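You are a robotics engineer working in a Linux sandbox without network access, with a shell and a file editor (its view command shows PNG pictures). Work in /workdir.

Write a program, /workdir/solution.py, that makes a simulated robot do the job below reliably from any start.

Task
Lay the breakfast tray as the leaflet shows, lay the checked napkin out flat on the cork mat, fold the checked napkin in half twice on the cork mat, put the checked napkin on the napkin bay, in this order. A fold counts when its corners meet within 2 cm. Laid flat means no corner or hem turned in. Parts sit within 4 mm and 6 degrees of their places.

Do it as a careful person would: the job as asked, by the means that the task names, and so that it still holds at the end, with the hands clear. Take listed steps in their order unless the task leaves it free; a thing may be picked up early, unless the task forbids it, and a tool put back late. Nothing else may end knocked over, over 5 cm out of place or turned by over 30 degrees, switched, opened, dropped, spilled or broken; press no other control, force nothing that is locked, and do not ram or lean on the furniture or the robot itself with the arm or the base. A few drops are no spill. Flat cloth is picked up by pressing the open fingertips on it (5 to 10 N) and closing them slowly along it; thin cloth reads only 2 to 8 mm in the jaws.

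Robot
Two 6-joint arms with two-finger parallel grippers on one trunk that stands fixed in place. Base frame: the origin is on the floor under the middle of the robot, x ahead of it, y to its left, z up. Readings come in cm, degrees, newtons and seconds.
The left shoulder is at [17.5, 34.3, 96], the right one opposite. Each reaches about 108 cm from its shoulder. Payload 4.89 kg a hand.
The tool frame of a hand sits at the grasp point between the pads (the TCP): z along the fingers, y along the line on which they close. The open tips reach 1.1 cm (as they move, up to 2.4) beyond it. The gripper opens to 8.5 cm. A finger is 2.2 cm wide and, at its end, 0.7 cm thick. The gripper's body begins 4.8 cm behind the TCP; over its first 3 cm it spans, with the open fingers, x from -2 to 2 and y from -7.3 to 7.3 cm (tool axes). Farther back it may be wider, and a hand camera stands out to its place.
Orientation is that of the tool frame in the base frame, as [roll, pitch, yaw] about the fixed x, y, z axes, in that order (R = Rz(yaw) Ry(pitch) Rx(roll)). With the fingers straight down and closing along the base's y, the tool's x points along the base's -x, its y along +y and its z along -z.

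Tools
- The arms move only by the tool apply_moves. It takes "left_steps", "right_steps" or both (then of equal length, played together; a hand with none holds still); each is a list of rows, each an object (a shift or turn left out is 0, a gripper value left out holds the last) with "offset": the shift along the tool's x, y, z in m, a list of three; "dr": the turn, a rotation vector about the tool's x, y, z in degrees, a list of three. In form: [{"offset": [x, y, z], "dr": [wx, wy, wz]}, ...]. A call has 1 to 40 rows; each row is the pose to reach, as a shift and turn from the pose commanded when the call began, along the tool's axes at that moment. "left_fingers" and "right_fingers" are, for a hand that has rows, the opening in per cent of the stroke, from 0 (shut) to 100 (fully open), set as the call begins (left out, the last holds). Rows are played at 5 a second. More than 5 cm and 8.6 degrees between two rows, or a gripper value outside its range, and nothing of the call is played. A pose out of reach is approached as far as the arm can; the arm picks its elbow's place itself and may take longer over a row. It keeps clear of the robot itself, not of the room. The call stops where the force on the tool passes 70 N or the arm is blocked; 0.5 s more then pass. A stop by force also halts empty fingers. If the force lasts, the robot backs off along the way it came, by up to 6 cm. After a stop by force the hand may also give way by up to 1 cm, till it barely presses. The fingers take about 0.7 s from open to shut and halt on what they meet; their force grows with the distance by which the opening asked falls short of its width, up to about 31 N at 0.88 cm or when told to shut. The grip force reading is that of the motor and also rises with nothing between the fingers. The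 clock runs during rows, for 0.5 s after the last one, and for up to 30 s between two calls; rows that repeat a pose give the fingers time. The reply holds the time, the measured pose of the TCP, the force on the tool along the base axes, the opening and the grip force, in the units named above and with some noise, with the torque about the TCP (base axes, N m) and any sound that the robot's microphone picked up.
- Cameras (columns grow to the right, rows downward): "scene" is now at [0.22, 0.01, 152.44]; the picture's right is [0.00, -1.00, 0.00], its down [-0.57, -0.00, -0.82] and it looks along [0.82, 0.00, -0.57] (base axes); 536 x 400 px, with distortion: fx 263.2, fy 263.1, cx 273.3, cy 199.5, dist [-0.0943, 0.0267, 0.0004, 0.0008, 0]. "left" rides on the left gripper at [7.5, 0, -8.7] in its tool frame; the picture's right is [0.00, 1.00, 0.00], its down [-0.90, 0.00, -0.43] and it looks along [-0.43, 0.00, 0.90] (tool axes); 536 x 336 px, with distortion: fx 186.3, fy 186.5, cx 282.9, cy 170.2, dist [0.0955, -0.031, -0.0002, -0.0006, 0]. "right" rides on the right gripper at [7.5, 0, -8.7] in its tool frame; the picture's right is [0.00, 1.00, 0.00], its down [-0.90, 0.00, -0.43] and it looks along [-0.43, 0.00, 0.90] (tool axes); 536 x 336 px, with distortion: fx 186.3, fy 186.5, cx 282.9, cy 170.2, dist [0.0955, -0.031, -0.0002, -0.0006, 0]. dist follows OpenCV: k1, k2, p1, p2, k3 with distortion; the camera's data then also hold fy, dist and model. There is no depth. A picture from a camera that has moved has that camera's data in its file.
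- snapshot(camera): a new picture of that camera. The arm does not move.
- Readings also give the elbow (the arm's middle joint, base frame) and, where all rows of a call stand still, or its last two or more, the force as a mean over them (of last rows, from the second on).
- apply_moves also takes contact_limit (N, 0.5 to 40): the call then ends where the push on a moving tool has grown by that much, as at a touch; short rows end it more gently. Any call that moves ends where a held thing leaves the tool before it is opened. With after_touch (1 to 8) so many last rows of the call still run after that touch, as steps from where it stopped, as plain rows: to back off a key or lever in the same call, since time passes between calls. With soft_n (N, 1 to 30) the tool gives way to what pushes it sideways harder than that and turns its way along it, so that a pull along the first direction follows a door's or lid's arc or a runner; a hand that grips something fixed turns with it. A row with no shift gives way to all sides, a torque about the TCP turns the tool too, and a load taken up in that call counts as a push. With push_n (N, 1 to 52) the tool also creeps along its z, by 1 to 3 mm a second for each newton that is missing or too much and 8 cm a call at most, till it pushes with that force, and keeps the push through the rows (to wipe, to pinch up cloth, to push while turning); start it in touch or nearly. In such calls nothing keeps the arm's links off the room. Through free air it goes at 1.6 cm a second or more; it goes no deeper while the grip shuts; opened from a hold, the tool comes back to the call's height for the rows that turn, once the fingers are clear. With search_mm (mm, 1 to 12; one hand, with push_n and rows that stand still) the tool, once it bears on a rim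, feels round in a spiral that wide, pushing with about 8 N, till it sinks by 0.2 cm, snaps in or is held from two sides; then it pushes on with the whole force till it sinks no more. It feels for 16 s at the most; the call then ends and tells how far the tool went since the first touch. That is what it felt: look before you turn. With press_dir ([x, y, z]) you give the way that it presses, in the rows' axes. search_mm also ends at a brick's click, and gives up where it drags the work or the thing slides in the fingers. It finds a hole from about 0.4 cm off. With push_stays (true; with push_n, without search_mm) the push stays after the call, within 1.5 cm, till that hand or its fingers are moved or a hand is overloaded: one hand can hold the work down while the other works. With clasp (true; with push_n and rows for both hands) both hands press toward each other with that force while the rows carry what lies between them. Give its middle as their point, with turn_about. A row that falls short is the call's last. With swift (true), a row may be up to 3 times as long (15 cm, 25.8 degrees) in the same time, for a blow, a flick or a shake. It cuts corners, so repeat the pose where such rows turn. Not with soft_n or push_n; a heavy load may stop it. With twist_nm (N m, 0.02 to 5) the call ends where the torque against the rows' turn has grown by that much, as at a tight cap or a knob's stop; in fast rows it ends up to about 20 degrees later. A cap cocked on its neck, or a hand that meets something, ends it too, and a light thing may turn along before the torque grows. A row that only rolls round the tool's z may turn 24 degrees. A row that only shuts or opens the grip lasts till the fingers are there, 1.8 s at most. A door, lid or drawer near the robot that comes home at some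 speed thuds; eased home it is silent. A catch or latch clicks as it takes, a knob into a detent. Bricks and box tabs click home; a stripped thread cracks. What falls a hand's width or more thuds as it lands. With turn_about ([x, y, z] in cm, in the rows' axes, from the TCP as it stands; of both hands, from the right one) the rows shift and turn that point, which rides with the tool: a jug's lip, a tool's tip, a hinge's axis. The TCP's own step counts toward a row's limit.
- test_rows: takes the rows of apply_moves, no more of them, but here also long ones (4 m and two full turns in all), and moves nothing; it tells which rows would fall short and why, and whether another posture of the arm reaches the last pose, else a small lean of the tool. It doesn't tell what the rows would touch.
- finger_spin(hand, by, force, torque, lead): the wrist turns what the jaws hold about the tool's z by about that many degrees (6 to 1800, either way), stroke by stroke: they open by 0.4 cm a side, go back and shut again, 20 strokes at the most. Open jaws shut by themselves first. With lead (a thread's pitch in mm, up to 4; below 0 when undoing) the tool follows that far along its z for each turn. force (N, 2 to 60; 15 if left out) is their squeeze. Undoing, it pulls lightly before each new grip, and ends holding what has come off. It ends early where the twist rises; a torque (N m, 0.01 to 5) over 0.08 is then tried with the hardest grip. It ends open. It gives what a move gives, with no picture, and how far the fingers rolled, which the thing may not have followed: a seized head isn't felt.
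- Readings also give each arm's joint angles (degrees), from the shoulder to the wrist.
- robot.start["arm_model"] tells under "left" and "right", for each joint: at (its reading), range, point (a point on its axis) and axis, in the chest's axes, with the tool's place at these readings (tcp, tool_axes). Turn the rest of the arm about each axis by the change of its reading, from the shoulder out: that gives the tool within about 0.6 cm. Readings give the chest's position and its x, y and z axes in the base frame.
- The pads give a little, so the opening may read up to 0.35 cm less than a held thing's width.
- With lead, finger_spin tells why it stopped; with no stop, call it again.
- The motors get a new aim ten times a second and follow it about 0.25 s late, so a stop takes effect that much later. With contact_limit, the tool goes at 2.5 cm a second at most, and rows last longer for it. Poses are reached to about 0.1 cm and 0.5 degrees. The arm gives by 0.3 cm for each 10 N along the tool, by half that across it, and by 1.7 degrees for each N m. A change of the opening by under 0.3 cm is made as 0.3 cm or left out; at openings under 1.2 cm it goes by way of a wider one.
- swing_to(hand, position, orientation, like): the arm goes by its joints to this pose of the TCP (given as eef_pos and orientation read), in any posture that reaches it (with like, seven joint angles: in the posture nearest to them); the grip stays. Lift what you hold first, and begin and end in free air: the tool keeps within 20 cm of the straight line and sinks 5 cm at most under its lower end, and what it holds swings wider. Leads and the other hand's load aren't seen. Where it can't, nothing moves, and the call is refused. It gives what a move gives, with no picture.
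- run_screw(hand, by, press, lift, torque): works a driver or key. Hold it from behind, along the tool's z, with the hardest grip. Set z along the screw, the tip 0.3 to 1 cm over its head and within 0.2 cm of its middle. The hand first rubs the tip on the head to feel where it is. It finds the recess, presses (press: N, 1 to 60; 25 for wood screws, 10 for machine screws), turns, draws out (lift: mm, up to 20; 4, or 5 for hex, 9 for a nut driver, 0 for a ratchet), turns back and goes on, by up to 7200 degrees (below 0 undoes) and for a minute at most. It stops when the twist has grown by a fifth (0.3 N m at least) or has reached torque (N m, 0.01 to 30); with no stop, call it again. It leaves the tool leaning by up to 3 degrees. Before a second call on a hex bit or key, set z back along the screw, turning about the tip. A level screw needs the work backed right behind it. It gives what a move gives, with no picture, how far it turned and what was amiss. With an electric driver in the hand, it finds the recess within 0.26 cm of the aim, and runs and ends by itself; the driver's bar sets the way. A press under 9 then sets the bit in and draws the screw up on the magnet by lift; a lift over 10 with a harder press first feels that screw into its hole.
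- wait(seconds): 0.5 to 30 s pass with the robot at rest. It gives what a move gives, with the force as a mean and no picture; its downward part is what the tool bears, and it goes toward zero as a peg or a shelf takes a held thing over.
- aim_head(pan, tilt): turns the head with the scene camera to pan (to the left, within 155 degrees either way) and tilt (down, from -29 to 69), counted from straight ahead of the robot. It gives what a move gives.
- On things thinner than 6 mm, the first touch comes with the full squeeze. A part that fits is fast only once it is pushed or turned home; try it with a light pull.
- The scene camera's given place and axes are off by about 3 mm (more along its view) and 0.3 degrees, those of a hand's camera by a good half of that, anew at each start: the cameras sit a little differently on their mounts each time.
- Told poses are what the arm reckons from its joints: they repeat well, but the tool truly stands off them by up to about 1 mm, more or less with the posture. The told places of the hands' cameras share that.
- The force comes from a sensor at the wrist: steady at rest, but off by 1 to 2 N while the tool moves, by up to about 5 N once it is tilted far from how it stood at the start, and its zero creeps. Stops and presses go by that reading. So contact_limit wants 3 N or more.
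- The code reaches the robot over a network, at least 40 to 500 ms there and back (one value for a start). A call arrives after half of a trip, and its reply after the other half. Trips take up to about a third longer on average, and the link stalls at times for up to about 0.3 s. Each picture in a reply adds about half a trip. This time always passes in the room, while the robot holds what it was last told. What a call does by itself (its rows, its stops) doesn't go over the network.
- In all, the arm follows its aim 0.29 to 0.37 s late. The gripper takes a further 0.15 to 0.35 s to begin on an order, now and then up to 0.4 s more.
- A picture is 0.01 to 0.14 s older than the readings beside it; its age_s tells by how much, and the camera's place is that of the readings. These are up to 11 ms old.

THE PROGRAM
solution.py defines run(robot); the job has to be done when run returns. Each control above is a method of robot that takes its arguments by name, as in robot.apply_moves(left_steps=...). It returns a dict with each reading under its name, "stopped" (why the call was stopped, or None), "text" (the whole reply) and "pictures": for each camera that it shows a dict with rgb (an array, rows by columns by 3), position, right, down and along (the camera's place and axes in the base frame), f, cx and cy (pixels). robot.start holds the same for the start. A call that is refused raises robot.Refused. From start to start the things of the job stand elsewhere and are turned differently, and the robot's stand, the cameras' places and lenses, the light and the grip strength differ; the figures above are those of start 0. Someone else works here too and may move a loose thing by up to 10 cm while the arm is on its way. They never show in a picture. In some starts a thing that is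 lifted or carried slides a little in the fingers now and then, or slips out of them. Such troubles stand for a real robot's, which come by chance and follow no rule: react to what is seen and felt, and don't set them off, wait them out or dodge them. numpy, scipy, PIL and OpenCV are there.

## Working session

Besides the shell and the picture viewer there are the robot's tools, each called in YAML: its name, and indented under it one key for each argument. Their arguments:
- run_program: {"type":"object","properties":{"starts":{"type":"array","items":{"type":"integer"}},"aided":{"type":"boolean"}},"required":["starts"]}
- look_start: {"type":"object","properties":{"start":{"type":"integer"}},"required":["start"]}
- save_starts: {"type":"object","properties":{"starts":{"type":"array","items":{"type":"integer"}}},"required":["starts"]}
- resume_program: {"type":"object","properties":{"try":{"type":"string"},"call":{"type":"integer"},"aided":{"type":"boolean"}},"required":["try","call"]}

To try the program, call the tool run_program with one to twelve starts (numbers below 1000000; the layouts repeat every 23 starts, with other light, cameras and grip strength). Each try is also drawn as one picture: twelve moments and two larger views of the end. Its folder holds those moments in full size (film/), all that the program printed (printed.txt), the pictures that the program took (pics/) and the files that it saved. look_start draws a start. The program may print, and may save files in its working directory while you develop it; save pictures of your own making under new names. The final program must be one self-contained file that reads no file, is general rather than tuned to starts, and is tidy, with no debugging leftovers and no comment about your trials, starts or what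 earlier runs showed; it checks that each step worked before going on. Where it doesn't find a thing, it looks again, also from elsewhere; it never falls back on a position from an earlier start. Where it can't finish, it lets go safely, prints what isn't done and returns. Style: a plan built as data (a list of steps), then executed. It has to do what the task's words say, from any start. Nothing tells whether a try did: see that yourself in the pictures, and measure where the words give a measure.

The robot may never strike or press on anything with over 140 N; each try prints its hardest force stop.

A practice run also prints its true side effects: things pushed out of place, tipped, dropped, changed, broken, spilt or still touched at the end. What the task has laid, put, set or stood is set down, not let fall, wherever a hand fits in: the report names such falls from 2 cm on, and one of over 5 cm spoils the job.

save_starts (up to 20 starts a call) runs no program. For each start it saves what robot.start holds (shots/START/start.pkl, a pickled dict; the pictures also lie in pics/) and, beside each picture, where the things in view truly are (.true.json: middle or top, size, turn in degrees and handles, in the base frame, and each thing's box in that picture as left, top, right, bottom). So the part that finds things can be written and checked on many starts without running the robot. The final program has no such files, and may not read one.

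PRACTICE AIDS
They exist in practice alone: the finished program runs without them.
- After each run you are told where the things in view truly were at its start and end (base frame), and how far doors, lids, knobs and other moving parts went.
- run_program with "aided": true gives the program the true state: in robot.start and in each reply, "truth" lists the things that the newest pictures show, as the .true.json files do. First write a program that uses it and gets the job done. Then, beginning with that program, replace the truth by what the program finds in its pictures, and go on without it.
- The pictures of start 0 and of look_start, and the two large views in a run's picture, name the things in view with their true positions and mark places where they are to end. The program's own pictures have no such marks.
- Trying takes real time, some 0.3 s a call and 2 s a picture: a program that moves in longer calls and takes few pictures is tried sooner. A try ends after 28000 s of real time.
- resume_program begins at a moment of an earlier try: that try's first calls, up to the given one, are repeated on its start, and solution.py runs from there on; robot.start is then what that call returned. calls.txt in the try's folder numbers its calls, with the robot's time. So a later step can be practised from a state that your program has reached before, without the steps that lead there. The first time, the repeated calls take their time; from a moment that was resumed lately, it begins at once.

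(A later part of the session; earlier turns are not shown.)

run_program:
  starts: [1036,1037,1038,1039,1040,1041,1042,1043,1044,1045]

```text
start 1036: the program ran to its end; ended at 518 s after 249 calls; force stops 0; side effects: none; picture: runs/066_start1036/film.png
truly, at the start (base frame, cm): juice glass middle [98.3, 45.7, 78.2], turned -14.0 degrees; salt shaker middle [91.9, 40.6, 77.6], turned -14.0 degrees; marmalade pot middle [88.2, 48.5, 76.6], turned -14.0 degrees; egg cup middle [78.4, 51.2, 76.3], turned -14.0 degrees; marmalade pot lid middle [78.3, 43.9, 75.8], turned 48.0 degrees; boiled egg middle [70.3, 47.1, 77.5], turned -14.0 degrees; checked napkin middle [89.4, -8.8, 75.8], its own corners [[84.2, -9.1, 74.1], [95.1, -15.8, 74.4], [87.2, -9.2, 78.3], [81.5, 0.1, 74.1]], 17% lying open; cork mat top [85.0, -12.0, 74.0], turned -90.0 degrees; napkin bay top [76.6, 22.5, 74.6], turned -90.0 degrees
truly, at the end (base frame, cm): juice glass middle [99.3, 27.2, 78.4], turned -26.0 degrees; salt shaker middle [99.6, 17.2, 77.8], turned -27.0 degrees; marmalade pot middle [91.1, 17.5, 76.8], turned -33.0 degrees; egg cup middle [90.6, 27.5, 76.5], turned -71.0 degrees; marmalade pot lid middle [91.1, 17.5, 79.8], turned 30.0 degrees; boiled egg middle [90.6, 27.5, 79.9], turned -28.0 degrees; checked napkin middle [76.3, 22.1, 74.9], its own corners [[69.3, 29.7, 75.4], [69.3, 30.0, 75.5], [68.9, 29.7, 74.7], [69.7, 29.5, 75.7]], 26% lying open; cork mat top [85.0, -12.0, 74.0], turned -90.0 degrees; napkin bay top [76.6, 22.5, 74.6], turned -90.0 degrees
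The job is done.

start 1037: the program ran to its end; ended at 565 s after 266 calls; force stops 0; side effects: none; picture: runs/066_start1037/film.png
truly, at the start (base frame, cm): juice glass middle [98.3, 52.0, 78.2], turned -5.0 degrees; salt shaker middle [92.7, 46.0, 77.6], turned -5.0 degrees; marmalade pot middle [87.9, 53.2, 76.6], turned -5.0 degrees; egg cup middle [77.7, 54.4, 76.3], turned -5.0 degrees; marmalade pot lid middle [78.9, 47.3, 75.8], turned 166.0 degrees; boiled egg middle [70.4, 49.1, 77.5], turned -5.0 degrees; checked napkin middle [81.3, -11.5, 76.0], its own corners [[75.5, -8.2, 74.1], [80.9, -20.1, 74.2], [77.2, -13.6, 78.2], [76.3, 0.2, 74.1]], 20% lying open; cork mat top [85.0, -7.0, 74.0], turned -90.0 degrees; napkin bay top [76.6, 27.5, 74.6], turned -90.0 degrees; breakfast tray middle [85.0, 27.5, 74.9], turned -90.0 degrees; crockery tray middle [84.6, 50.8, 75.0], turned -95.0 degrees
truly, at the end (base frame, cm): juice glass middle [99.3, 32.3, 78.4], turned -18.0 degrees; salt shaker middle [99.6, 22.4, 77.8], turned -20.0 degrees; marmalade pot middle [91.0, 22.4, 76.8], turned -26.0 degrees; egg cup middle [90.7, 32.5, 76.5], turned -72.0 degrees; marmalade pot lid middle [91.1, 22.4, 79.8], turned 149.0 degrees; boiled egg middle [90.7, 32.5, 79.9], turned -18.0 degrees; checked napkin middle [76.2, 27.4, 74.9], its own corners [[68.9, 35.1, 75.0], [69.3, 35.4, 75.1], [69.0, 35.1, 74.7], [69.2, 34.8, 75.3]], 26% lying open; cork mat top [85.0, -7.0, 74.0], turned -90.0 degrees; napkin bay top [76.6, 27.5, 74.6], turned -90.0 degrees
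The job is done.

start 1038: the program ran to its end; ended at 586 s after 271 calls; force stops 0; side effects: none; picture: runs/066_start1038/film.png
truly, at the start (base frame, cm): juice glass middle [98.2, 40.7, 78.2], turned -2.0 degrees; salt shaker middle [93.0, 34.4, 77.6], turned -2.0 degrees; marmalade pot middle [87.7, 41.2, 76.6], turned -2.0 degrees; egg cup middle [80.7, 43.5, 76.3], turned 34.0 degrees; marmalade pot lid middle [82.0, 35.5, 75.8], turned -2.0 degrees; boiled egg middle [70.5, 36.1, 77.5], turned -2.0 degrees; checked napkin middle [89.6, -21.3, 76.0], its own corners [[84.6, -18.4, 74.1], [87.0, -31.7, 74.3], [88.9, -22.5, 81.1], [93.2, -10.5, 74.1]], 19% lying open; cork mat top [85.0, -17.0, 74.0], turned -90.0 degrees; napkin bay top [76.6, 17.5, 74.6], turned -90.0 degrees
truly, at the end (base frame, cm): juice glass middle [99.3, 22.3, 78.4], turned -13.0 degrees; salt shaker middle [99.6, 12.4, 77.8], turned -14.0 degrees; marmalade pot middle [91.1, 12.5, 76.8], turned -20.0 degrees; egg cup middle [90.6, 22.5, 76.5], turned 20.0 degrees; marmalade pot lid middle [91.2, 12.4, 79.8], turned -17.0 degrees; boiled egg middle [90.6, 22.5, 79.9], turned -10.0 degrees; checked napkin middle [76.2, 16.7, 74.9], its own corners [[69.6, 24.7, 74.8], [68.6, 23.9, 75.2], [69.1, 24.3, 75.2], [69.2, 24.8, 74.7]], 26% lying open; cork mat top [85.0, -17.0, 74.0], turned -90.0 degrees; napkin bay top [76.6, 17.5, 74.6], turned -90.0 degrees
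lay the marmalade pot lid on the tray: the marmalade pot lid is not between the fingers
The job is done.

start 1039: the program ran to its end; ended at 818 s after 353 calls; force stops 0; side effects: none; picture: runs/066_start1039/film.png
truly, at the start (base frame, cm): juice glass middle [98.1, 48.2, 78.2], turned 1.0 degrees; salt shaker middle [93.2, 41.6, 77.6], turned 1.0 degrees; marmalade pot middle [87.6, 48.2, 76.6], turned 1.0 degrees; egg cup middle [77.4, 48.4, 76.3], turned 1.0 degrees; marmalade pot lid middle [82.2, 42.2, 75.8], turned 1.0 degrees; boiled egg middle [70.7, 42.3, 77.5], turned 1.0 degrees; checked napkin middle [82.1, -15.5, 75.8], its own corners [[75.9, -15.2, 74.1], [84.4, -24.1, 74.2], [94.5, -18.2, 74.1], [78.9, -3.4, 74.1]], 26% lying open; cork mat top [85.0, -12.0, 74.0], turned -90.0 degrees; napkin bay top [76.6, 22.5, 74.6], turned -90.0 degrees; crockery tray middle [84.7, 45.5, 75.0], turned -89.0 degrees; breakfast tray middle [85.0, 22.5, 74.9], turned -90.0 degrees
truly, at the end (base frame, cm): juice glass middle [99.4, 27.3, 78.4], turned -12.0 degrees; salt shaker middle [99.6, 17.4, 77.8], turned -24.0 degrees; marmalade pot middle [91.0, 17.5, 76.8], turned -19.0 degrees; egg cup middle [90.6, 27.5, 76.5], turned -14.0 degrees; marmalade pot lid middle [91.1, 17.4, 79.8], turned -15.0 degrees; boiled egg middle [90.6, 27.5, 79.9], turned -9.0 degrees; checked napkin middle [76.2, 21.6, 74.9], its own corners [[69.5, 29.8, 75.2], [69.0, 29.3, 75.0], [69.5, 29.1, 75.8], [69.4, 29.9, 74.7]], 26% lying open; cork mat top [85.0, -12.0, 74.0], turned -90.0 degrees; napkin bay top [76.6, 22.5, 74.6], turned -90.0 degrees
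laying the napkin out anew: stopped in row 29 (right hand): the held thing left the tool; the commanded pose is now the measured one
The job is done.

start 1040: the program ran to its end; ended at 522 s after 238 calls; force stops 0; side effects: none; picture: runs/066_start1040/film.png
truly, at the start (base frame, cm): juice glass middle [98.1, 51.6, 78.2], turned -3.0 degrees; salt shaker middle [92.7, 45.4, 77.6], turned -3.0 degrees; marmalade pot middle [87.6, 52.5, 76.6], turned -3.0 degrees; egg cup middle [77.4, 53.4, 76.3], turned -3.0 degrees; marmalade pot lid middle [82.2, 45.7, 75.9], turned -32.0 degrees; boiled egg middle [70.3, 47.8, 77.5], turned -4.0 degrees; checked napkin middle [86.0, -9.3, 76.0], its own corners [[79.9, -6.3, 74.1], [86.5, -18.1, 74.2], [86.1, -10.1, 80.0], [81.4, 2.1, 74.1]], 20% lying open; cork mat top [85.0, -7.0, 74.0], turned -90.0 degrees; napkin bay top [76.6, 27.5, 74.6], turned -90.0 degrees; breakfast tray middle [85.0, 27.5, 74.9], turned -90.0 degrees; crockery tray middle [84.4, 49.9, 75.0], turned -94.0 degrees
truly, at the end (base frame, cm): juice glass middle [99.2, 32.3, 78.4], turned -15.0 degrees; salt shaker middle [99.7, 22.3, 77.8], turned -18.0 degrees; marmalade pot middle [91.1, 22.4, 76.8], turned -24.0 degrees; egg cup middle [90.7, 32.5, 76.5], turned -19.0 degrees; marmalade pot lid middle [91.1, 22.5, 79.8], turned -48.0 degrees; boiled egg middle [90.7, 32.5, 79.9], turned -15.0 degrees; checked napkin middle [76.4, 26.7, 74.9], its own corners [[69.4, 34.6, 75.2], [69.5, 34.8, 75.2], [69.5, 34.8, 74.7], [69.6, 34.5, 75.3]], 26% lying open; cork mat top [85.0, -7.0, 74.0], turned -90.0 degrees; napkin bay top [76.6, 27.5, 74.6], turned -90.0 degrees
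The job is done.

start 1041: the program ran to its end; ended at 584 s after 276 calls; force stops 0; side effects: none; picture: runs/066_start1041/film.png
truly, at the start (base frame, cm): juice glass middle [102.6, 48.8, 78.2], turned 6.0 degrees; salt shaker middle [98.3, 41.8, 77.6], turned 6.0 degrees; marmalade pot middle [92.1, 47.9, 76.6], turned 6.0 degrees; egg cup middle [82.0, 47.1, 76.3], turned 6.0 degrees; marmalade pot lid middle [87.3, 41.4, 75.8], turned 6.0 degrees; boiled egg middle [75.8, 40.4, 77.5], turned 6.0 degrees; checked napkin middle [87.2, -10.1, 75.9], its own corners [[80.8, -7.4, 74.1], [88.0, -18.9, 74.3], [84.6, -14.7, 78.1], [81.0, 1.2, 74.1]], 20% lying open; napkin bay top [81.6, 22.5, 74.6], turned -90.0 degrees
truly, at the end (base frame, cm): juice glass middle [104.3, 27.3, 78.4], turned -6.0 degrees; salt shaker middle [104.5, 17.2, 77.8], turned -7.0 degrees; marmalade pot middle [96.1, 17.5, 76.8], turned -13.0 degrees; egg cup middle [95.7, 27.6, 76.5], turned -7.0 degrees; marmalade pot lid middle [96.1, 17.5, 79.8], turned -8.0 degrees; boiled egg middle [95.7, 27.6, 79.9], turned -1.0 degrees; checked napkin middle [81.2, 22.3, 74.9], its own corners [[73.8, 29.7, 75.3], [74.3, 29.8, 75.3], [74.4, 29.8, 74.9], [74.3, 29.9, 75.3]], 26% lying open; cork mat top [90.0, -12.0, 74.0], turned -90.0 degrees; napkin bay top [81.6, 22.5, 74.6], turned -90.0 degrees
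The job is done.

start 1042: the program ran to its end; ended at 546 s after 261 calls; force stops 0; side effects: none; picture: runs/066_start1042/film.png
truly, at the start (base frame, cm): juice glass middle [100.3, 40.7, 78.2], turned -10.0 degrees; salt shaker middle [94.3, 35.2, 77.6], turned -10.0 degrees; marmalade pot middle [90.0, 42.7, 76.6], turned -10.0 degrees; egg cup middle [80.0, 44.8, 76.3], turned -10.0 degrees; marmalade pot lid middle [83.6, 37.9, 75.8], turned -10.0 degrees; boiled egg middle [72.3, 40.0, 77.5], turned -10.0 degrees; checked napkin middle [92.3, -18.9, 76.2], its own corners [[86.8, -18.8, 74.1], [96.8, -26.9, 74.4], [91.0, -24.7, 77.2], [86.3, -8.1, 74.1]], 18% lying open; cork mat top [85.0, -17.0, 74.0], turned -90.0 degrees; napkin bay top [76.6, 17.5, 74.6], turned -90.0 degrees
truly, at the end (base frame, cm): juice glass middle [99.2, 22.3, 78.4], turned -16.0 degrees; salt shaker middle [99.7, 12.2, 77.8], turned -23.0 degrees; marmalade pot middle [91.1, 12.4, 76.8], turned -30.0 degrees; egg cup middle [90.7, 22.4, 76.5], turned -15.0 degrees; marmalade pot lid middle [91.2, 12.4, 79.8], turned -27.0 degrees; boiled egg middle [90.7, 22.4, 79.9], turned -21.0 degrees; checked napkin middle [76.4, 17.5, 74.9], its own corners [[68.7, 24.7, 74.8], [69.9, 25.4, 75.4], [69.2, 25.2, 74.7], [69.4, 24.5, 75.1]], 27% lying open; cork mat top [85.0, -17.0, 74.0], turned -90.0 degrees; napkin bay top [76.6, 17.5, 74.6], turned -90.0 degrees
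The job is done.

start 1043: the program ran to its end; ended at 593 s after 294 calls; force stops 0; side effects: none; picture: runs/066_start1043/film.png
truly, at the start (base frame, cm): juice glass middle [98.4, 44.1, 78.2], turned -2.0 degrees; salt shaker middle [93.2, 37.8, 77.6], turned -2.0 degrees; marmalade pot middle [87.9, 44.7, 76.6], turned -2.0 degrees; egg cup middle [77.7, 45.3, 76.3], turned -2.0 degrees; marmalade pot lid middle [77.6, 38.3, 75.8], turned -101.0 degrees; boiled egg middle [70.8, 39.5, 77.5], turned -2.0 degrees; checked napkin middle [91.2, -9.9, 76.0], its own corners [[84.8, -6.7, 74.1], [91.5, -18.5, 74.2], [102.7, -15.4, 74.1], [87.1, 2.2, 74.1]], 26% lying open; cork mat top [85.0, -12.0, 74.0], turned -90.0 degrees; napkin bay top [76.6, 22.5, 74.6], turned -90.0 degrees
truly, at the end (base frame, cm): juice glass middle [99.3, 27.3, 78.4], turned -9.0 degrees; salt shaker middle [99.5, 17.2, 77.8], turned -25.0 degrees; marmalade pot middle [90.9, 17.5, 76.8], turned -20.0 degrees; egg cup middle [90.7, 27.4, 76.5], turned -64.0 degrees; marmalade pot lid middle [91.0, 17.5, 79.8], turned -115.0 degrees; boiled egg middle [90.7, 27.4, 79.9], turned -9.0 degrees; checked napkin middle [76.4, 22.2, 74.9], its own corners [[69.4, 29.7, 74.8], [69.1, 29.1, 74.7], [69.3, 29.4, 75.5], [68.6, 29.4, 74.8]], 26% lying open; cork mat top [85.0, -12.0, 74.0], turned -90.0 degrees; napkin bay top [76.6, 22.5, 74.6], turned -90.0 degrees
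lay the juice glass on the tray: stopped in row 5 (left hand): the held thing left the tool; the commanded pose is now the measured one
The job is done.

start 1044: the program ran to its end; ended at 539 s after 275 calls; force stops 0; side effects: none; picture: runs/066_start1044/film.png
truly, at the start (base frame, cm): juice glass middle [97.6, 51.4, 78.2], turned -13.0 degrees; salt shaker middle [91.2, 46.2, 77.6], turned -13.0 degrees; marmalade pot middle [87.4, 54.0, 76.6], turned -13.0 degrees; egg cup middle [79.3, 56.4, 76.3], turned -4.0 degrees; marmalade pot lid middle [80.7, 49.5, 75.8], turned -13.0 degrees; boiled egg middle [69.6, 52.4, 77.5], turned -13.0 degrees; checked napkin middle [83.7, 0.1, 76.0], its own corners [[78.2, 2.0, 74.1], [83.0, -9.4, 74.3], [80.9, -2.1, 79.2], [81.6, 12.4, 74.1]], 18% lying open; cork mat top [85.0, -7.0, 74.0], turned -90.0 degrees; napkin bay top [76.6, 27.5, 74.6], turned -90.0 degrees; breakfast tray middle [85.0, 27.5, 74.9], turned -90.0 degrees; crockery tray middle [83.9, 52.1, 75.0], turned -103.0 degrees
truly, at the end (base frame, cm): juice glass middle [99.2, 32.3, 78.4], turned -25.0 degrees; salt shaker middle [99.6, 22.2, 77.8], turned -28.0 degrees; marmalade pot middle [91.1, 22.5, 76.8], turned -35.0 degrees; egg cup middle [90.5, 32.4, 76.5], turned -72.0 degrees; marmalade pot lid middle [91.1, 22.5, 79.8], turned -29.0 degrees; boiled egg middle [90.5, 32.4, 79.9], turned -29.0 degrees; checked napkin middle [76.2, 27.3, 74.9], its own corners [[68.9, 34.7, 75.1], [69.1, 34.9, 75.1], [68.8, 34.5, 74.7], [69.2, 34.6, 75.2]], 26% lying open; cork mat top [85.0, -7.0, 74.0], turned -90.0 degrees; napkin bay top [76.6, 27.5, 74.6], turned -90.0 degrees
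lay the marmalade pot lid on the tray: the marmalade pot lid is not between the fingers
The job is done.

start 1045: the program ran to its end; ended at 689 s after 296 calls; force stops 0; side effects: none; picture: runs/066_start1045/film.png
truly, at the start (base frame, cm): juice glass middle [97.9, 51.8, 78.2], turned -2.0 degrees; salt shaker middle [92.7, 45.5, 77.6], turned -2.0 degrees; marmalade pot middle [87.4, 52.3, 76.6], turned -2.0 degrees; egg cup middle [79.7, 54.7, 76.3], turned -128.0 degrees; marmalade pot lid middle [81.7, 46.6, 75.8], turned -2.0 degrees; boiled egg middle [70.2, 47.2, 77.5], turned -2.0 degrees; checked napkin middle [81.5, -1.9, 76.1], its own corners [[76.6, 2.0, 74.1], [81.9, -10.4, 74.2], [79.0, -3.0, 79.6], [78.6, 9.5, 74.1]], 17% lying open; napkin bay top [76.6, 27.5, 74.6], turned -90.0 degrees; breakfast tray middle [85.0, 27.5, 74.9], turned -90.0 degrees; crockery tray middle [84.3, 49.7, 75.0], turned -92.0 degrees
truly, at the end (base frame, cm): juice glass middle [99.3, 32.3, 78.4], turned -13.0 degrees; salt shaker middle [99.6, 22.4, 77.8], turned -16.0 degrees; marmalade pot middle [91.1, 22.5, 76.8], turned -22.0 degrees; egg cup middle [90.7, 32.5, 76.5], turned -144.0 degrees; marmalade pot lid middle [91.1, 22.5, 79.8], turned -18.0 degrees; boiled egg middle [90.7, 32.5, 79.9], turned -12.0 degrees; checked napkin middle [76.4, 26.6, 74.9], its own corners [[68.4, 33.7, 74.9], [69.2, 34.4, 75.4], [68.4, 33.3, 74.8], [70.3, 33.8, 75.2]], 27% lying open; cork mat top [85.0, -7.0, 74.0], turned -90.0 degrees; napkin bay top [76.6, 27.5, 74.6], turned -90.0 degrees
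The job is done.
```

```bash
cd /workdir/dev; cat > /tmp/m.py <<'E'
import numpy as np, itertools
D={
1036:((85,-12),[[99.3,27.2],[99.6,17.2],[91.1,17.5],[90.6,27.5]],[[69.3,29.7,75.4],[69.3,30.0,75.5],[68.9,29.7,74.7],[69.7,29.5,75.7]]),
1037:((85,-7),[[99.3,32.3],[99.6,22.4],[91.0,22.4],[90.7,32.5]],[[68.9,35.1,75.0],[69.3,35.4,75.1],[69.0,35.1,74.7],[69.2,34.8,75.3]]),
1038:((85,-17),[[99.3,22.3],[99.6,12.4],[91.1,12.5],[90.6,22.5]],[[69.6,24.7,74.8],[68.6,23.9,75.2],[69.1,24.3,75.2],[69.2,24.8,74.7]]),
1039:((85,-12),[[99.4,27.3],[99.6,17.4],[91.0,17.5],[90.6,27.5]],[[69.5,29.8,75.2],[69.0,29.3,75.0],[69.5,29.1,75.8],[69.4,29.9,74.7]]),
1040:((85,-7),[[99.2,32.3],[99.7,22.3],[91.1,22.4],[90.7,32.5]],[[69.4,34.6,75.2],[69.5,34.8,75.2],[69.5,34.8,74.7],[69.6,34.5,75.3]]),
1041:((90,-12),[[104.3,27.3],[104.5,17.2],[96.1,17.5],[95.7,27.6]],[[73.8,29.7,75.3],[74.3,29.8,75.3],[74.4,29.8,74.9],[74.3,29.9,75.3]]),
1042:((85,-17),[[99.2,22.3],[99.7,12.2],[91.1,12.4],[90.7,22.4]],[[68.7,24.7,74.8],[69.9,25.4,75.4],[69.2,25.2,74.7],[69.4,24.5,75.1]]),
1043:((85,-12),[[99.3,27.3],[99.5,17.2],[90.9,17.5],[90.7,27.4]],[[69.4,29.7,74.8],[69.1,29.1,74.7],[69.3,29.4,75.5],[68.6,29.4,74.8]]),
1044:((85,-7),[[99.2,32.3],[99.6,22.2],[91.1,22.5],[90.5,32.4]],[[68.9,34.7,75.1],[69.1,34.9,75.1],[68.8,34.5,74.7],[69.2,34.6,75.2]]),
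1045:((85,-7),[[99.3,32.3],[99.6,22.4],[91.1,22.5],[90.7,32.5]],[[68.4,33.7,74.9],[69.2,34.4,75.4],[68.4,33.3,74.8],[70.3,33.8,75.2]]),
}
W=np.array([(14.25,39.3),(14.6,29.25),(6.05,29.5),(5.65,39.5)])
for s,(m,p,c) in D.items():
    c=np.array(c)
    print(s,'part errors mm',np.round(10*np.linalg.norm(np.array(p)-m-W,axis=1),1),'widest corner gap %.2f'%max(np.linalg.norm(a-b) for a,b in itertools.combinations(c,2)))
E
python3 /tmp/m.py; python3 st.py 066 /tmp/a.png; python3 -c "
from PIL import Image; print(Image.open('/tmp/a.png').size)"
```

```text
1036 part errors mm [1.1 0.5 0.5 0.5] widest corner gap 1.30
1037 part errors mm [0.5 1.5 1.1 0.5] widest corner gap 0.70
1038 part errors mm [0.5 1.5 0.5 0.5] widest corner gap 1.34
1039 part errors mm [1.5 1.5 0.5 0.5] widest corner gap 1.36
1040 part errors mm [0.5 1.1 1.1 0.5] widest corner gap 0.68
1041 part errors mm [0.5 1.1 0.5 1.1] widest corner gap 0.73
1042 part errors mm [0.5 1.1 1.1 1.1] widest corner gap 1.51
1043 part errors mm [0.5 1.1 1.5 1.1] widest corner gap 0.99
1044 part errors mm [0.5 0.5 0.5 1.8] widest corner gap 0.65
1045 part errors mm [0.5 1.5 0.5 0.5] widest corner gap 2.00
1036 211 [31.3 31.2 31.3 31.2] [-0.6  0.3  0.5  0.2] 19.5
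1037 230 [31.1 31.5 31.4 31.2] [ 0.1  0.2  0.4 -0.6] 20.8
1038 234 [30.9 30.9 31.5 31.5] [-0.   0.5  0.  -0. ] 18.7
1039 326 [30.7 30.9 31.1 31.2] [-0.1  0.3  0.5 -0.2] 19.3
1040 201 [31.1 31.6 31.4 31.3] [ 0.   0.3  0.4 -0.1] 19.8
1041 239 [30.5 31.1 31.4 31.4] [0.  0.6 0.6 0.3] 18.3
1042 223 [30.8 31.3 31.1 31. ] [ 0.   0.3  0.6 -0.2] 19.6
1043 260 [30.9 30.5 31.  31.1] [ 0.   0.4  0.5 -0.1] 19.6
1044 239 [30.7 30.8 31.  31.1] [-0.4  0.2  0.5 -0.1] 19.1
1045 265 [30.9 31.3 31.5 31.3] [-0.4  0.5  0.6 -0.2] 18.1
(1840, 1150)
```

View /tmp/a.png

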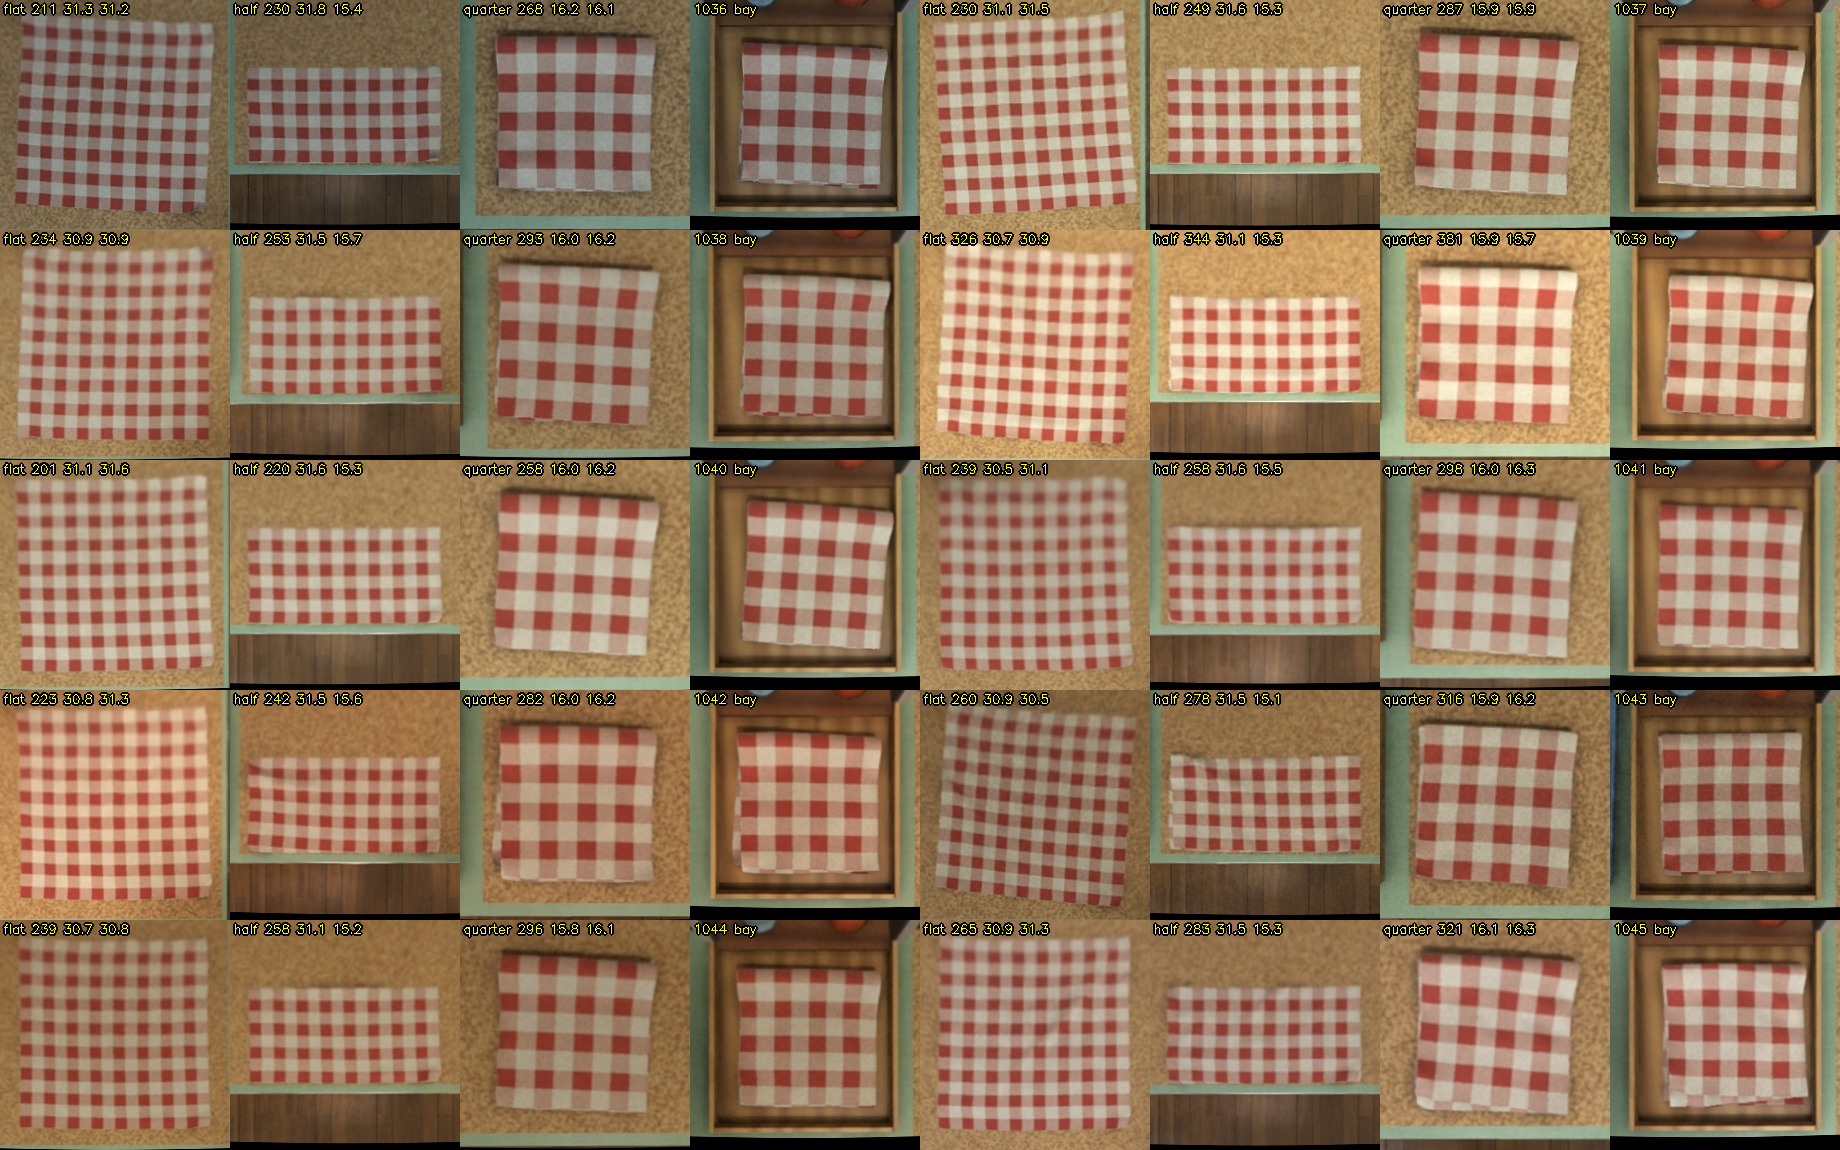

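```bash
cd /workdir/dev; cat st2.py; cat sh.py; for s in 1038 1043 1044 1039; do echo == $s; cat ../runs/066_start$s/printed.txt; done
```

```text
"""close-ups of the last corner looks before the first fold; args: out run_start:flatPic ..."""
import sys,glob,cv2,numpy as np
from tv import S,load
MAT={}
for m,ls in (((85,-7),(0,2,5,9,10,14,16,17,20)),((85,-12),(1,4,8,11,12)),((85,-17),(3,7,19,21)),((85,-2),(13,22)),((85,3),(18,)),((90,-12),(6,15))):
    for l in ls: MAT[l]=np.array(m,float)
rows=[]
for a in sys.argv[2:]:
    d,n=a.split(':'); s=int(d.split('start')[1]); M=MAT[s%23]
    q=S.ClothView(load(d,n+'L')[0],M).quad()
    fs=[f.split('/')[-1] for f in sorted(glob.glob(f'/workdir/runs/{d}/pics/*_[lr]*.png')) if int(f.split('/')[-1][:3])<int(n)][::-1][:10]
    row=[]
    for k in range(4):
        for f in fs:
            pic,_=load(d,f[:3]+f[4].upper())
            if S.length(pic.pos-np.r_[q.tips[k]+2*q.inward[k],74])<25.5 and S.length(pic.project(np.r_[q.tips[k]+2*q.inward[k],74][None])[0]-[283,110])<60: break
        v=S.TopView(pic,q.tips[k]+2*q.inward[k],5,74.1,10/220); im=np.ascontiguousarray(v.rgb[:220,:220][::-1,::-1,::-1])
        fl=S.ClothView(pic,M,q.tips[k]+5*q.inward[k],14.0,0.08).flaws(q.tips[k],q.inward[k])
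        lab=f'{s} {f[:5]} k{k} {fl and round(fl[0][0],2)}'
        cv2.putText(im,lab,(3,13),0,0.42,(0,0,0),3);cv2.putText(im,lab,(3,13),0,0.42,(0,255,255),1); row.append(im)
    rows.append(np.hstack(row))
while len(rows)%2: rows.append(rows[0]*0)
cv2.imwrite(sys.argv[1],np.vstack([np.hstack(rows[k:k+2]) for k in range(0,len(rows),2)]))
"""sh.py out cols run pics... raw pictures"""
import sys,glob,cv2,numpy as np
out,cols,d=sys.argv[1],int(sys.argv[2]),sys.argv[3]; ims=[]
for n in sys.argv[4:]:
    f=glob.glob(f'/workdir/runs/{d}/pics/{int(n):03d}_*.png')[0]; im=cv2.resize(cv2.imread(f),(450,282))
    lab=f.split('/')[-1][:-4]; cv2.putText(im,lab,(3,13),0,0.45,(0,0,0),3);cv2.putText(im,lab,(3,13),0,0.45,(0,255,255),1); ims.append(im)
while len(ims)%cols: ims.append(ims[0]*0)
cv2.imwrite(out,np.vstack([np.hstack(ims[k:k+cols]) for k in range(0,len(ims),cols)]))
== 1038
lay the marmalade pot lid on the tray: the marmalade pot lid is not between the fingers
The job is done.
== 1043
lay the juice glass on the tray: stopped in row 5 (left hand): the held thing left the tool; the commanded pose is now the measured one
The job is done.
== 1044
lay the marmalade pot lid on the tray: the marmalade pot lid is not between the fingers
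The job is done.
== 1039
laying the napkin out anew: stopped in row 29 (right hand): the held thing left the tool; the commanded pose is now the measured one
The job is done.
```

```bash
cd /workdir; sed -n 1,330p solution.py
```

```text
"""Lays the breakfast tray, spreads the checked napkin on the cork mat, folds it twice and puts it in the napkin bay.

Lengths are in cm, angles in degrees, places in the base frame. The job itself is the list PLAN at the end.
"""
from dataclasses import dataclass
from functools import cached_property
from itertools import product

import numpy as np
import cv2
from scipy import ndimage, optimize
from scipy.spatial.transform import Rotation as Rot

HANDS = ("left", "right")
SIDE = {"left": 1.0, "right": -1.0}
UP = np.array([0.0, 0.0, 1.0])
ARM_BASE, ARM_OFFSET, WRIST_LINK, HAND_LINK, ARM_REACH = np.array([6.0, 42.0, 96.0]), 13.4, 10.0, 24.2, 80.3
UPPER_ARM, FOREARM = 42.5, 39.2
TABLE_Z = 74.0
STROKE, CAMERA = 8.5, np.array([7.5, 0.0, -8.7])
FINGERS_DOWN = np.diag([-1.0, 1.0, -1.0])
PATIENCE = 1800.0       # seconds after which nothing is tried anew


class Trouble(Exception):
    """A step did not work."""


class Undone(Trouble):
    """What an earlier step should have left is not there."""


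# ---------------------------------------------------------------- geometry

def unit(deg):
    return np.stack([np.cos(np.radians(deg)), np.sin(np.radians(deg))], -1)


def heading(v):
    return float(np.degrees(np.arctan2(v[1], v[0])))


def wrap(angle, about=0.0, period=360.0):
    return (angle - about + period / 2) % period - period / 2 + about


def length(v):
    return np.linalg.norm(v, axis=-1)


def ramp(v, lo, hi):
    return np.clip((v - lo) / (hi - lo), 0, 1)


def circle(radius, z=0.0, count=48):
    return np.c_[radius * unit(np.arange(count) * 360 / count), np.full(count, z)]


def grid(half, step):
    """Level offsets that fill a rectangle."""
    x, y = (np.arange(-h, h + 1e-6, step) for h in np.broadcast_to(half, 2))
    return np.stack(np.meshgrid(x, y, [0.0], indexing="ij"), -1)[:, :, 0]


def pose(place, yaw=0.0, lean=(0.0, 0.0)):
    """A pose is [x, y, z, yaw, lean x, lean y]: fingers down, turned by yaw, then tipped toward lean."""
    return np.r_[place, yaw, lean].astype(float)


def axes(q):
    turn = Rot.from_rotvec([q[5], -q[4], 0], degrees=True) * Rot.from_euler("z", q[3], degrees=True)
    return turn.as_matrix() @ FINGERS_DOWN


def posed(place, r, near_yaw):
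    """The pose whose tool has the axes r."""
    lean = np.degrees(np.arccos(np.clip(-r[2, 2], -1, 1))) * unit(heading(r[:, 2]))
    turn = axes(pose(np.zeros(3), 0, lean)).T @ r
    return pose(place, wrap(-heading(turn[:, 0]), near_yaw), lean)


def moved(q, by):
    return q + np.r_[by, np.zeros(6 - len(by))]


def radial(hand, p):
    """Heading from an arm's base to a point."""
    return heading([p[0] - ARM_BASE[0], p[1] - SIDE[hand] * ARM_BASE[1]])


def posture(hand, q):
    """Where the wrist begins (from the arm's base), the way of its link, and the heading of the arm's plane."""
    z = axes(q)[:, 2]
    wrist = q[:3] - HAND_LINK * z - ARM_BASE * [1, SIDE[hand], 1]
    pan = heading(wrist) + SIDE[hand] * np.degrees(np.arcsin(min(1.0, ARM_OFFSET / length(wrist[:2]))))
    link = np.cross(z, np.r_[unit(pan + 90), 0])
    return wrist - WRIST_LINK * link / length(link), link, pan


def forearm_points(hand, q):
    """Points a little under the forearm's end, which comes low when the hand leans far."""
    wrist, _, pan = posture(hand, q)
    outward = SIDE[hand] * np.r_[unit(pan + 90), 0]
    return ARM_BASE * [1, SIDE[hand], 1] + wrist + np.outer([-3, 3, 9, 15], outward) - 10.5 * UP


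def reaches(hand, q, limit=ARM_REACH):
    wrist, link, pan = posture(hand, q)
    wrist, link = (np.array([v[:2] @ unit(pan), v[2]]) for v in (wrist, link))
    stretch = length(wrist)
    bend = np.degrees(np.arccos(min(1.0, (FOREARM ** 2 + stretch ** 2 - UPPER_ARM ** 2) / (2 * FOREARM * stretch))))
    return stretch < limit and abs(q[3] - pan) < 165 and bend - heading(wrist) + heading(link) < 180


def leaning(hand, place, yaw, level_tips, most=70):
    """The most upright pose that the arm reaches there, or None; level_tips keeps both tips at one height."""
    way = radial(hand, place)
    if level_tips:
        way = wrap(yaw, way, 180)
    poses = (pose(place, yaw, tilt * unit(way)) for tilt in np.arange(0, most + 1, 2.0))
    return next((q for q in poses if reaches(hand, q)), None)


def tip_reach(gap):
    """How far the fingertips stand out beyond the TCP."""
    return 2.4 - 1.3 * (gap / STROKE) ** 2.5


def hand_points(q, gap):
    """Points on the faces of the fingers, the gripper's body and its camera that can meet something below."""
    g, tip = gap / 2, tip_reach(gap)
    finger = [(1.1, g, tip), (1.1, g + 0.8, tip), (1.1, g + 1.4, tip - 1.8), (1.3, g + 1.7, tip - 3.2),
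              (1.9, g + 2.8, tip - 4.2), (2.0, 4.8 + 0.6 * g, -4.8), (3.6, 2.0, -5.2)]
    points = [(sx * x, sy * y, z) for x, y, z in finger for sx in (-1, 0, 1) for sy in (-1, 1)]
    points += [(x, y, z) for x, z in ((5.5, -7.3), (8.0, -7.3), (10.0, -8.5), (10.0, -12.0)) for y in (-2.6, 0, 2.6)]
    return q[:3] + np.array(points) @ axes(q).T


# ---------------------------------------------------------------- cameras

class Picture:
    def __init__(self, data, hands=(), green=None):
        self.rgb = np.ascontiguousarray(data["rgb"], np.uint8)
        self.pos = np.array(data["position"], float)
        u, _, vt = np.linalg.svd(np.array([data["right"], data["down"], data["along"]], float))
        self.R = u @ vt
        self.K = np.array([[data["f"], 0, data["cx"]], [0, data.get("fy", data["f"]), data["cy"]], [0, 0, 1.0]])
        self.dist = np.array(data.get("dist", np.zeros(5)), float)
        self.free = np.zeros(self.rgb.shape[:2], np.uint8)
        self.free[2:-2, 2:-2] = 1
        for q, gap in hands:
            self.blank_hand(q[:3], axes(q), gap)
        self.green = self.table_colour() if green is None else green

    def project(self, points):
        c = (np.asarray(points, float) - self.pos) @ self.R.T
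        x, y = (c[..., k] / np.maximum(c[..., 2], 1e-3) for k in (0, 1))
        r2 = x * x + y * y
        k1, k2, p1, p2, k3 = self.dist
        gain = 1 + r2 * (k1 + r2 * (k2 + r2 * k3))
        u = x * gain + 2 * p1 * x * y + p2 * (r2 + 2 * x * x)
        v = y * gain + p1 * (r2 + 2 * y * y) + 2 * p2 * x * y
        pixels = np.stack([u * self.K[0, 0] + self.K[0, 2], v * self.K[1, 1] + self.K[1, 2]], -1)
        pixels[r2 > 3.0] = -1e3
        return pixels

    def sample(self, layer, pixels, nearest=False):
        """A layer's values at pixels of any shape; 0 outside the picture."""
        flat = pixels.reshape(-1, 2).astype(np.float32)
        flat = np.pad(flat, ((0, -len(flat) % 1000), (0, 0))).reshape(-1, 1000, 2)
        values = cv2.remap(layer, flat, None, cv2.INTER_NEAREST if nearest else cv2.INTER_LINEAR)
        return values.reshape(-1, *layer.shape[2:])[:pixels[..., 0].size].reshape(*pixels.shape[:-1], *layer.shape[2:])

    def shows(self, pixels):
        return self.sample(self.free, pixels, True) > 0

    @cached_property
    def log(self):
        return cv2.GaussianBlur(np.log(self.rgb.astype(np.float32) + 8), (0, 0), 0.6)

    @cached_property
    def colours(self):
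        """Redness, yellowness and brightness."""
        return np.dstack([self.log[..., 0] - self.log[..., 1], self.log[..., 1] - self.log[..., 2], self.log.mean(-1)])

    def table_colour(self):
        """The colour of the green top in a view of the whole table: the least red there that isn't blue or dark."""
        pixels = self.project([90, 20, TABLE_Z] + grid((28, 65), 0.5))
        colours = self.sample(self.colours, pixels)[self.shows(pixels)]
        if len(colours) < 500:
            return np.float32([-0.15, 0.22, 4.7])
        colours = colours[(colours[:, 1:] > np.median(colours[:, 1:], 0) - [0.28, 0.6]).all(1)]
        return np.median(colours[colours[:, 0] < np.percentile(colours[:, 0], 8) + 0.07], 0)

    @cached_property
    def tint(self):
        """The colours, counted from that of the table top."""
        table = (np.abs(self.colours - self.green) < [0.08, 0.1, 0.8]).all(-1) & (self.free > 0)
        return self.colours - (np.median(self.colours[table], 0) if table.sum() > 300 else self.green)

    def blank_hand(self, p, r, gap):
        """Marks the pixels that a gripper covers."""
        def block(*levels):
            return np.array([[s * x, y, z] for x, y0, y1, z in levels for s in (-1, 1) for y in (y0, y1)])
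        g, tip = gap / 2, tip_reach(gap) + 0.2
        finger = [block((1.3, g - 0.2, g + 1.0, tip), (1.4, g - 0.2, g + 2.0, tip - 4.0)),
                  block((2.1, g + 0.2, g + 3.2, tip - 3.6), (2.1, 0.6, 5.0 + 0.6 * g, -6.5), (2.1, 0.6, 5.5, -9.0))]
        blocks = finger + [f * [1, -1, 1] for f in finger] + [block((3.6, -4.5, 4.5, -5.2), (4.0, -4.5, 4.5, -9.0))]
        if length(self.pos - p - r @ CAMERA) > 1.5:
            blocks.append(block((7.5, -5, 5, -7.0), (7.5, -5, 5, -30.0)) + [2.5, 0, 0])
        mix = np.linspace(0, 1, 7)[:, None, None, None]
        for b in blocks:
            pixels = self.project(p + (b[:, None] * mix + b[None] * (1 - mix)).reshape(-1, 3) @ r.T)
            pixels = pixels[pixels[:, 0] > -999]
            if len(pixels) > 2:
                cv2.fillConvexPoly(self.free, cv2.convexHull(pixels.astype(np.int32)), 0)


# ---------------------------------------------------------------- motion

class Body:
    """The robot, moved by poses in the base frame."""

    def __init__(self, robot):
        self.robot, self.last = robot, dict(robot.start)
        self.yaw = {hand: 0.0 for hand in HANDS}
        self.mount_error = {hand: np.zeros(6) for hand in HANDS}
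        self.green = {}     # the table's colour, by camera

    def call(self, control, **args):
        try:
            self.last.update(getattr(self.robot, control)(**args))
        except self.robot.Refused as refusal:
            raise Trouble(f"{control} was refused: {refusal}") from None

    def at(self, hand):
        r = Rot.from_euler("xyz", self.last[hand + "_orientation"], degrees=True).as_matrix()
        q = posed(self.last[hand + "_eef_pos"], r, self.yaw[hand])
        self.yaw[hand] = q[3]
        return q

    def gap(self, hand):
        return self.last[hand + "_finger_gap"]

    def has_time(self):
        return self.last["t"] < PATIENCE

    def snap(self, camera):
        self.call("snapshot", camera=camera)
        pic = Picture(self.last["pictures"][camera], [(self.at(h), self.gap(h)) for h in HANDS],
                      self.green.get(camera))
        if camera in HANDS:
            shift, turn = self.mount_error[camera].reshape(2, 3) @ axes(self.at(camera)).T
            pic.pos, pic.R = pic.pos + shift, Rot.from_rotvec(turn).apply(pic.R)
        return pic

    def play(self, rows, gaps=None, **options):
        """Plays up to 40 poses for each hand in rows."""
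        for hand, poses in rows.items():
            q0 = self.at(hand)
            r0 = axes(q0)
            options[hand + "_steps"] = [
                {"offset": (r0.T @ (q[:3] - q0[:3]) / 100).tolist(),
                 "dr": Rot.from_matrix(r0.T @ axes(q)).as_rotvec(degrees=True).tolist()} for q in poses]
            if gaps and hand in gaps:
                options[hand + "_fingers"] = float(np.clip(100 * gaps[hand] / STROKE, 0, 100))
            self.yaw[hand] = (q0[3] + poses[-1][3]) / 2
        self.call("apply_moves", **options)
        return self.last["stopped"]

    def go(self, ways, gaps=None, step=4.5, rest=0, **options):
        """Moves hands together through their lists of poses; returns why the move was stopped, or None."""
        ways = {h: np.atleast_2d(w) for h, w in ways.items()}
        rows = {h: [self.at(h)] for h in ways}
        for leg in range(max(len(w) for w in ways.values())):
            ends = {h: (rows[h][-1], w[min(leg, len(w) - 1)]) for h, w in ways.items()}
            n = int(np.ceil(max(max(length(b[:3] - a[:3]) / step, length(b[3:] - a[3:]) / 7.5, 1e-3)
                                for a, b in ends.values())))
            for h, (a, b) in ends.items():
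                rows[h] += [a + (b - a) * k / n for k in range(1, n + 1)]
        rows = {h: r[1:] + r[-1:] * rest for h, r in rows.items()}
        for first in range(0, len(next(iter(rows.values()))), 38):
            part = {h: r[first:first + 38] for h, r in rows.items()}
            if self.play(part, gaps if first == 0 else None, **options):
                return self.last["stopped"]
            if "push_n" not in options and any(length(self.at(h)[:3] - r[-1][:3]) > 0.9 for h, r in part.items()):
                return "the arm fell short"
        return None

    def move(self, ways, gaps=None, **options):
        """Like go, for moves that nothing should stop."""
        stop = self.go(ways, gaps, **options)
        if stop:
            raise Trouble(stop)

    def stay(self, hands, gap=None, rows=2, **options):
        gaps = None if gap is None else {h: gap for h in hands}
        return self.play({h: [self.at(h)] * rows for h in hands}, gaps, **options)

    def raise_to(self, hands, z):
        low = {h: moved(self.at(h), (z - self.at(h)[2]) * UP) for h in hands if self.at(h)[2] < z - 0.5}
        return self.go({h: within_reach(h, q) for h, q in low.items()}) if low else None

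    def park(self):
        """Takes both hands up and away from the table."""
        self.raise_to(HANDS, 92)
        self.move({h: pose([42, 62 * SIDE[h], 104]) for h in HANDS})


def within_reach(hand, q):
    """The pose, leaned more or less if the arm needs that."""
    way = unit(radial(hand, q))
    for extra in sorted(range(-30, 60, 2), key=abs):
        if reaches(hand, q + np.r_[0, 0, 0, 0, extra * way]):
            return q + np.r_[0, 0, 0, 0, extra * way]
    raise Trouble(f"the {hand} arm does not reach {q[:3].round()}")


def view_pose(hand, target, distance, yaw=None, least=-10):
    """A pose from which the hand's camera sees the target clear of the fingers, from as steeply as it can."""
    yaw = 0.7 * radial(hand, target) if yaw is None else yaw
    for tilt in np.arange(least, 50, 2.0):
        q = pose(target, yaw, tilt * unit(yaw))
        q[:3] -= distance * axes(pose(target, yaw, (tilt + 9.5) * unit(yaw)))[:, 2] + axes(q) @ CAMERA
        if reaches(hand, q):
            break
    return q


# ---------------------------------------------------------------- seeing the napkin
```

```bash
cd /workdir/dev; python3 st2.py /tmp/b.png 066_start1036:211 066_start1037:230 066_start1038:234 066_start1039:326 066_start1040:201 066_start1041:239 066_start1042:223 066_start1043:260 066_start1044:239 066_start1045:265
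```

```text
(no output)
```

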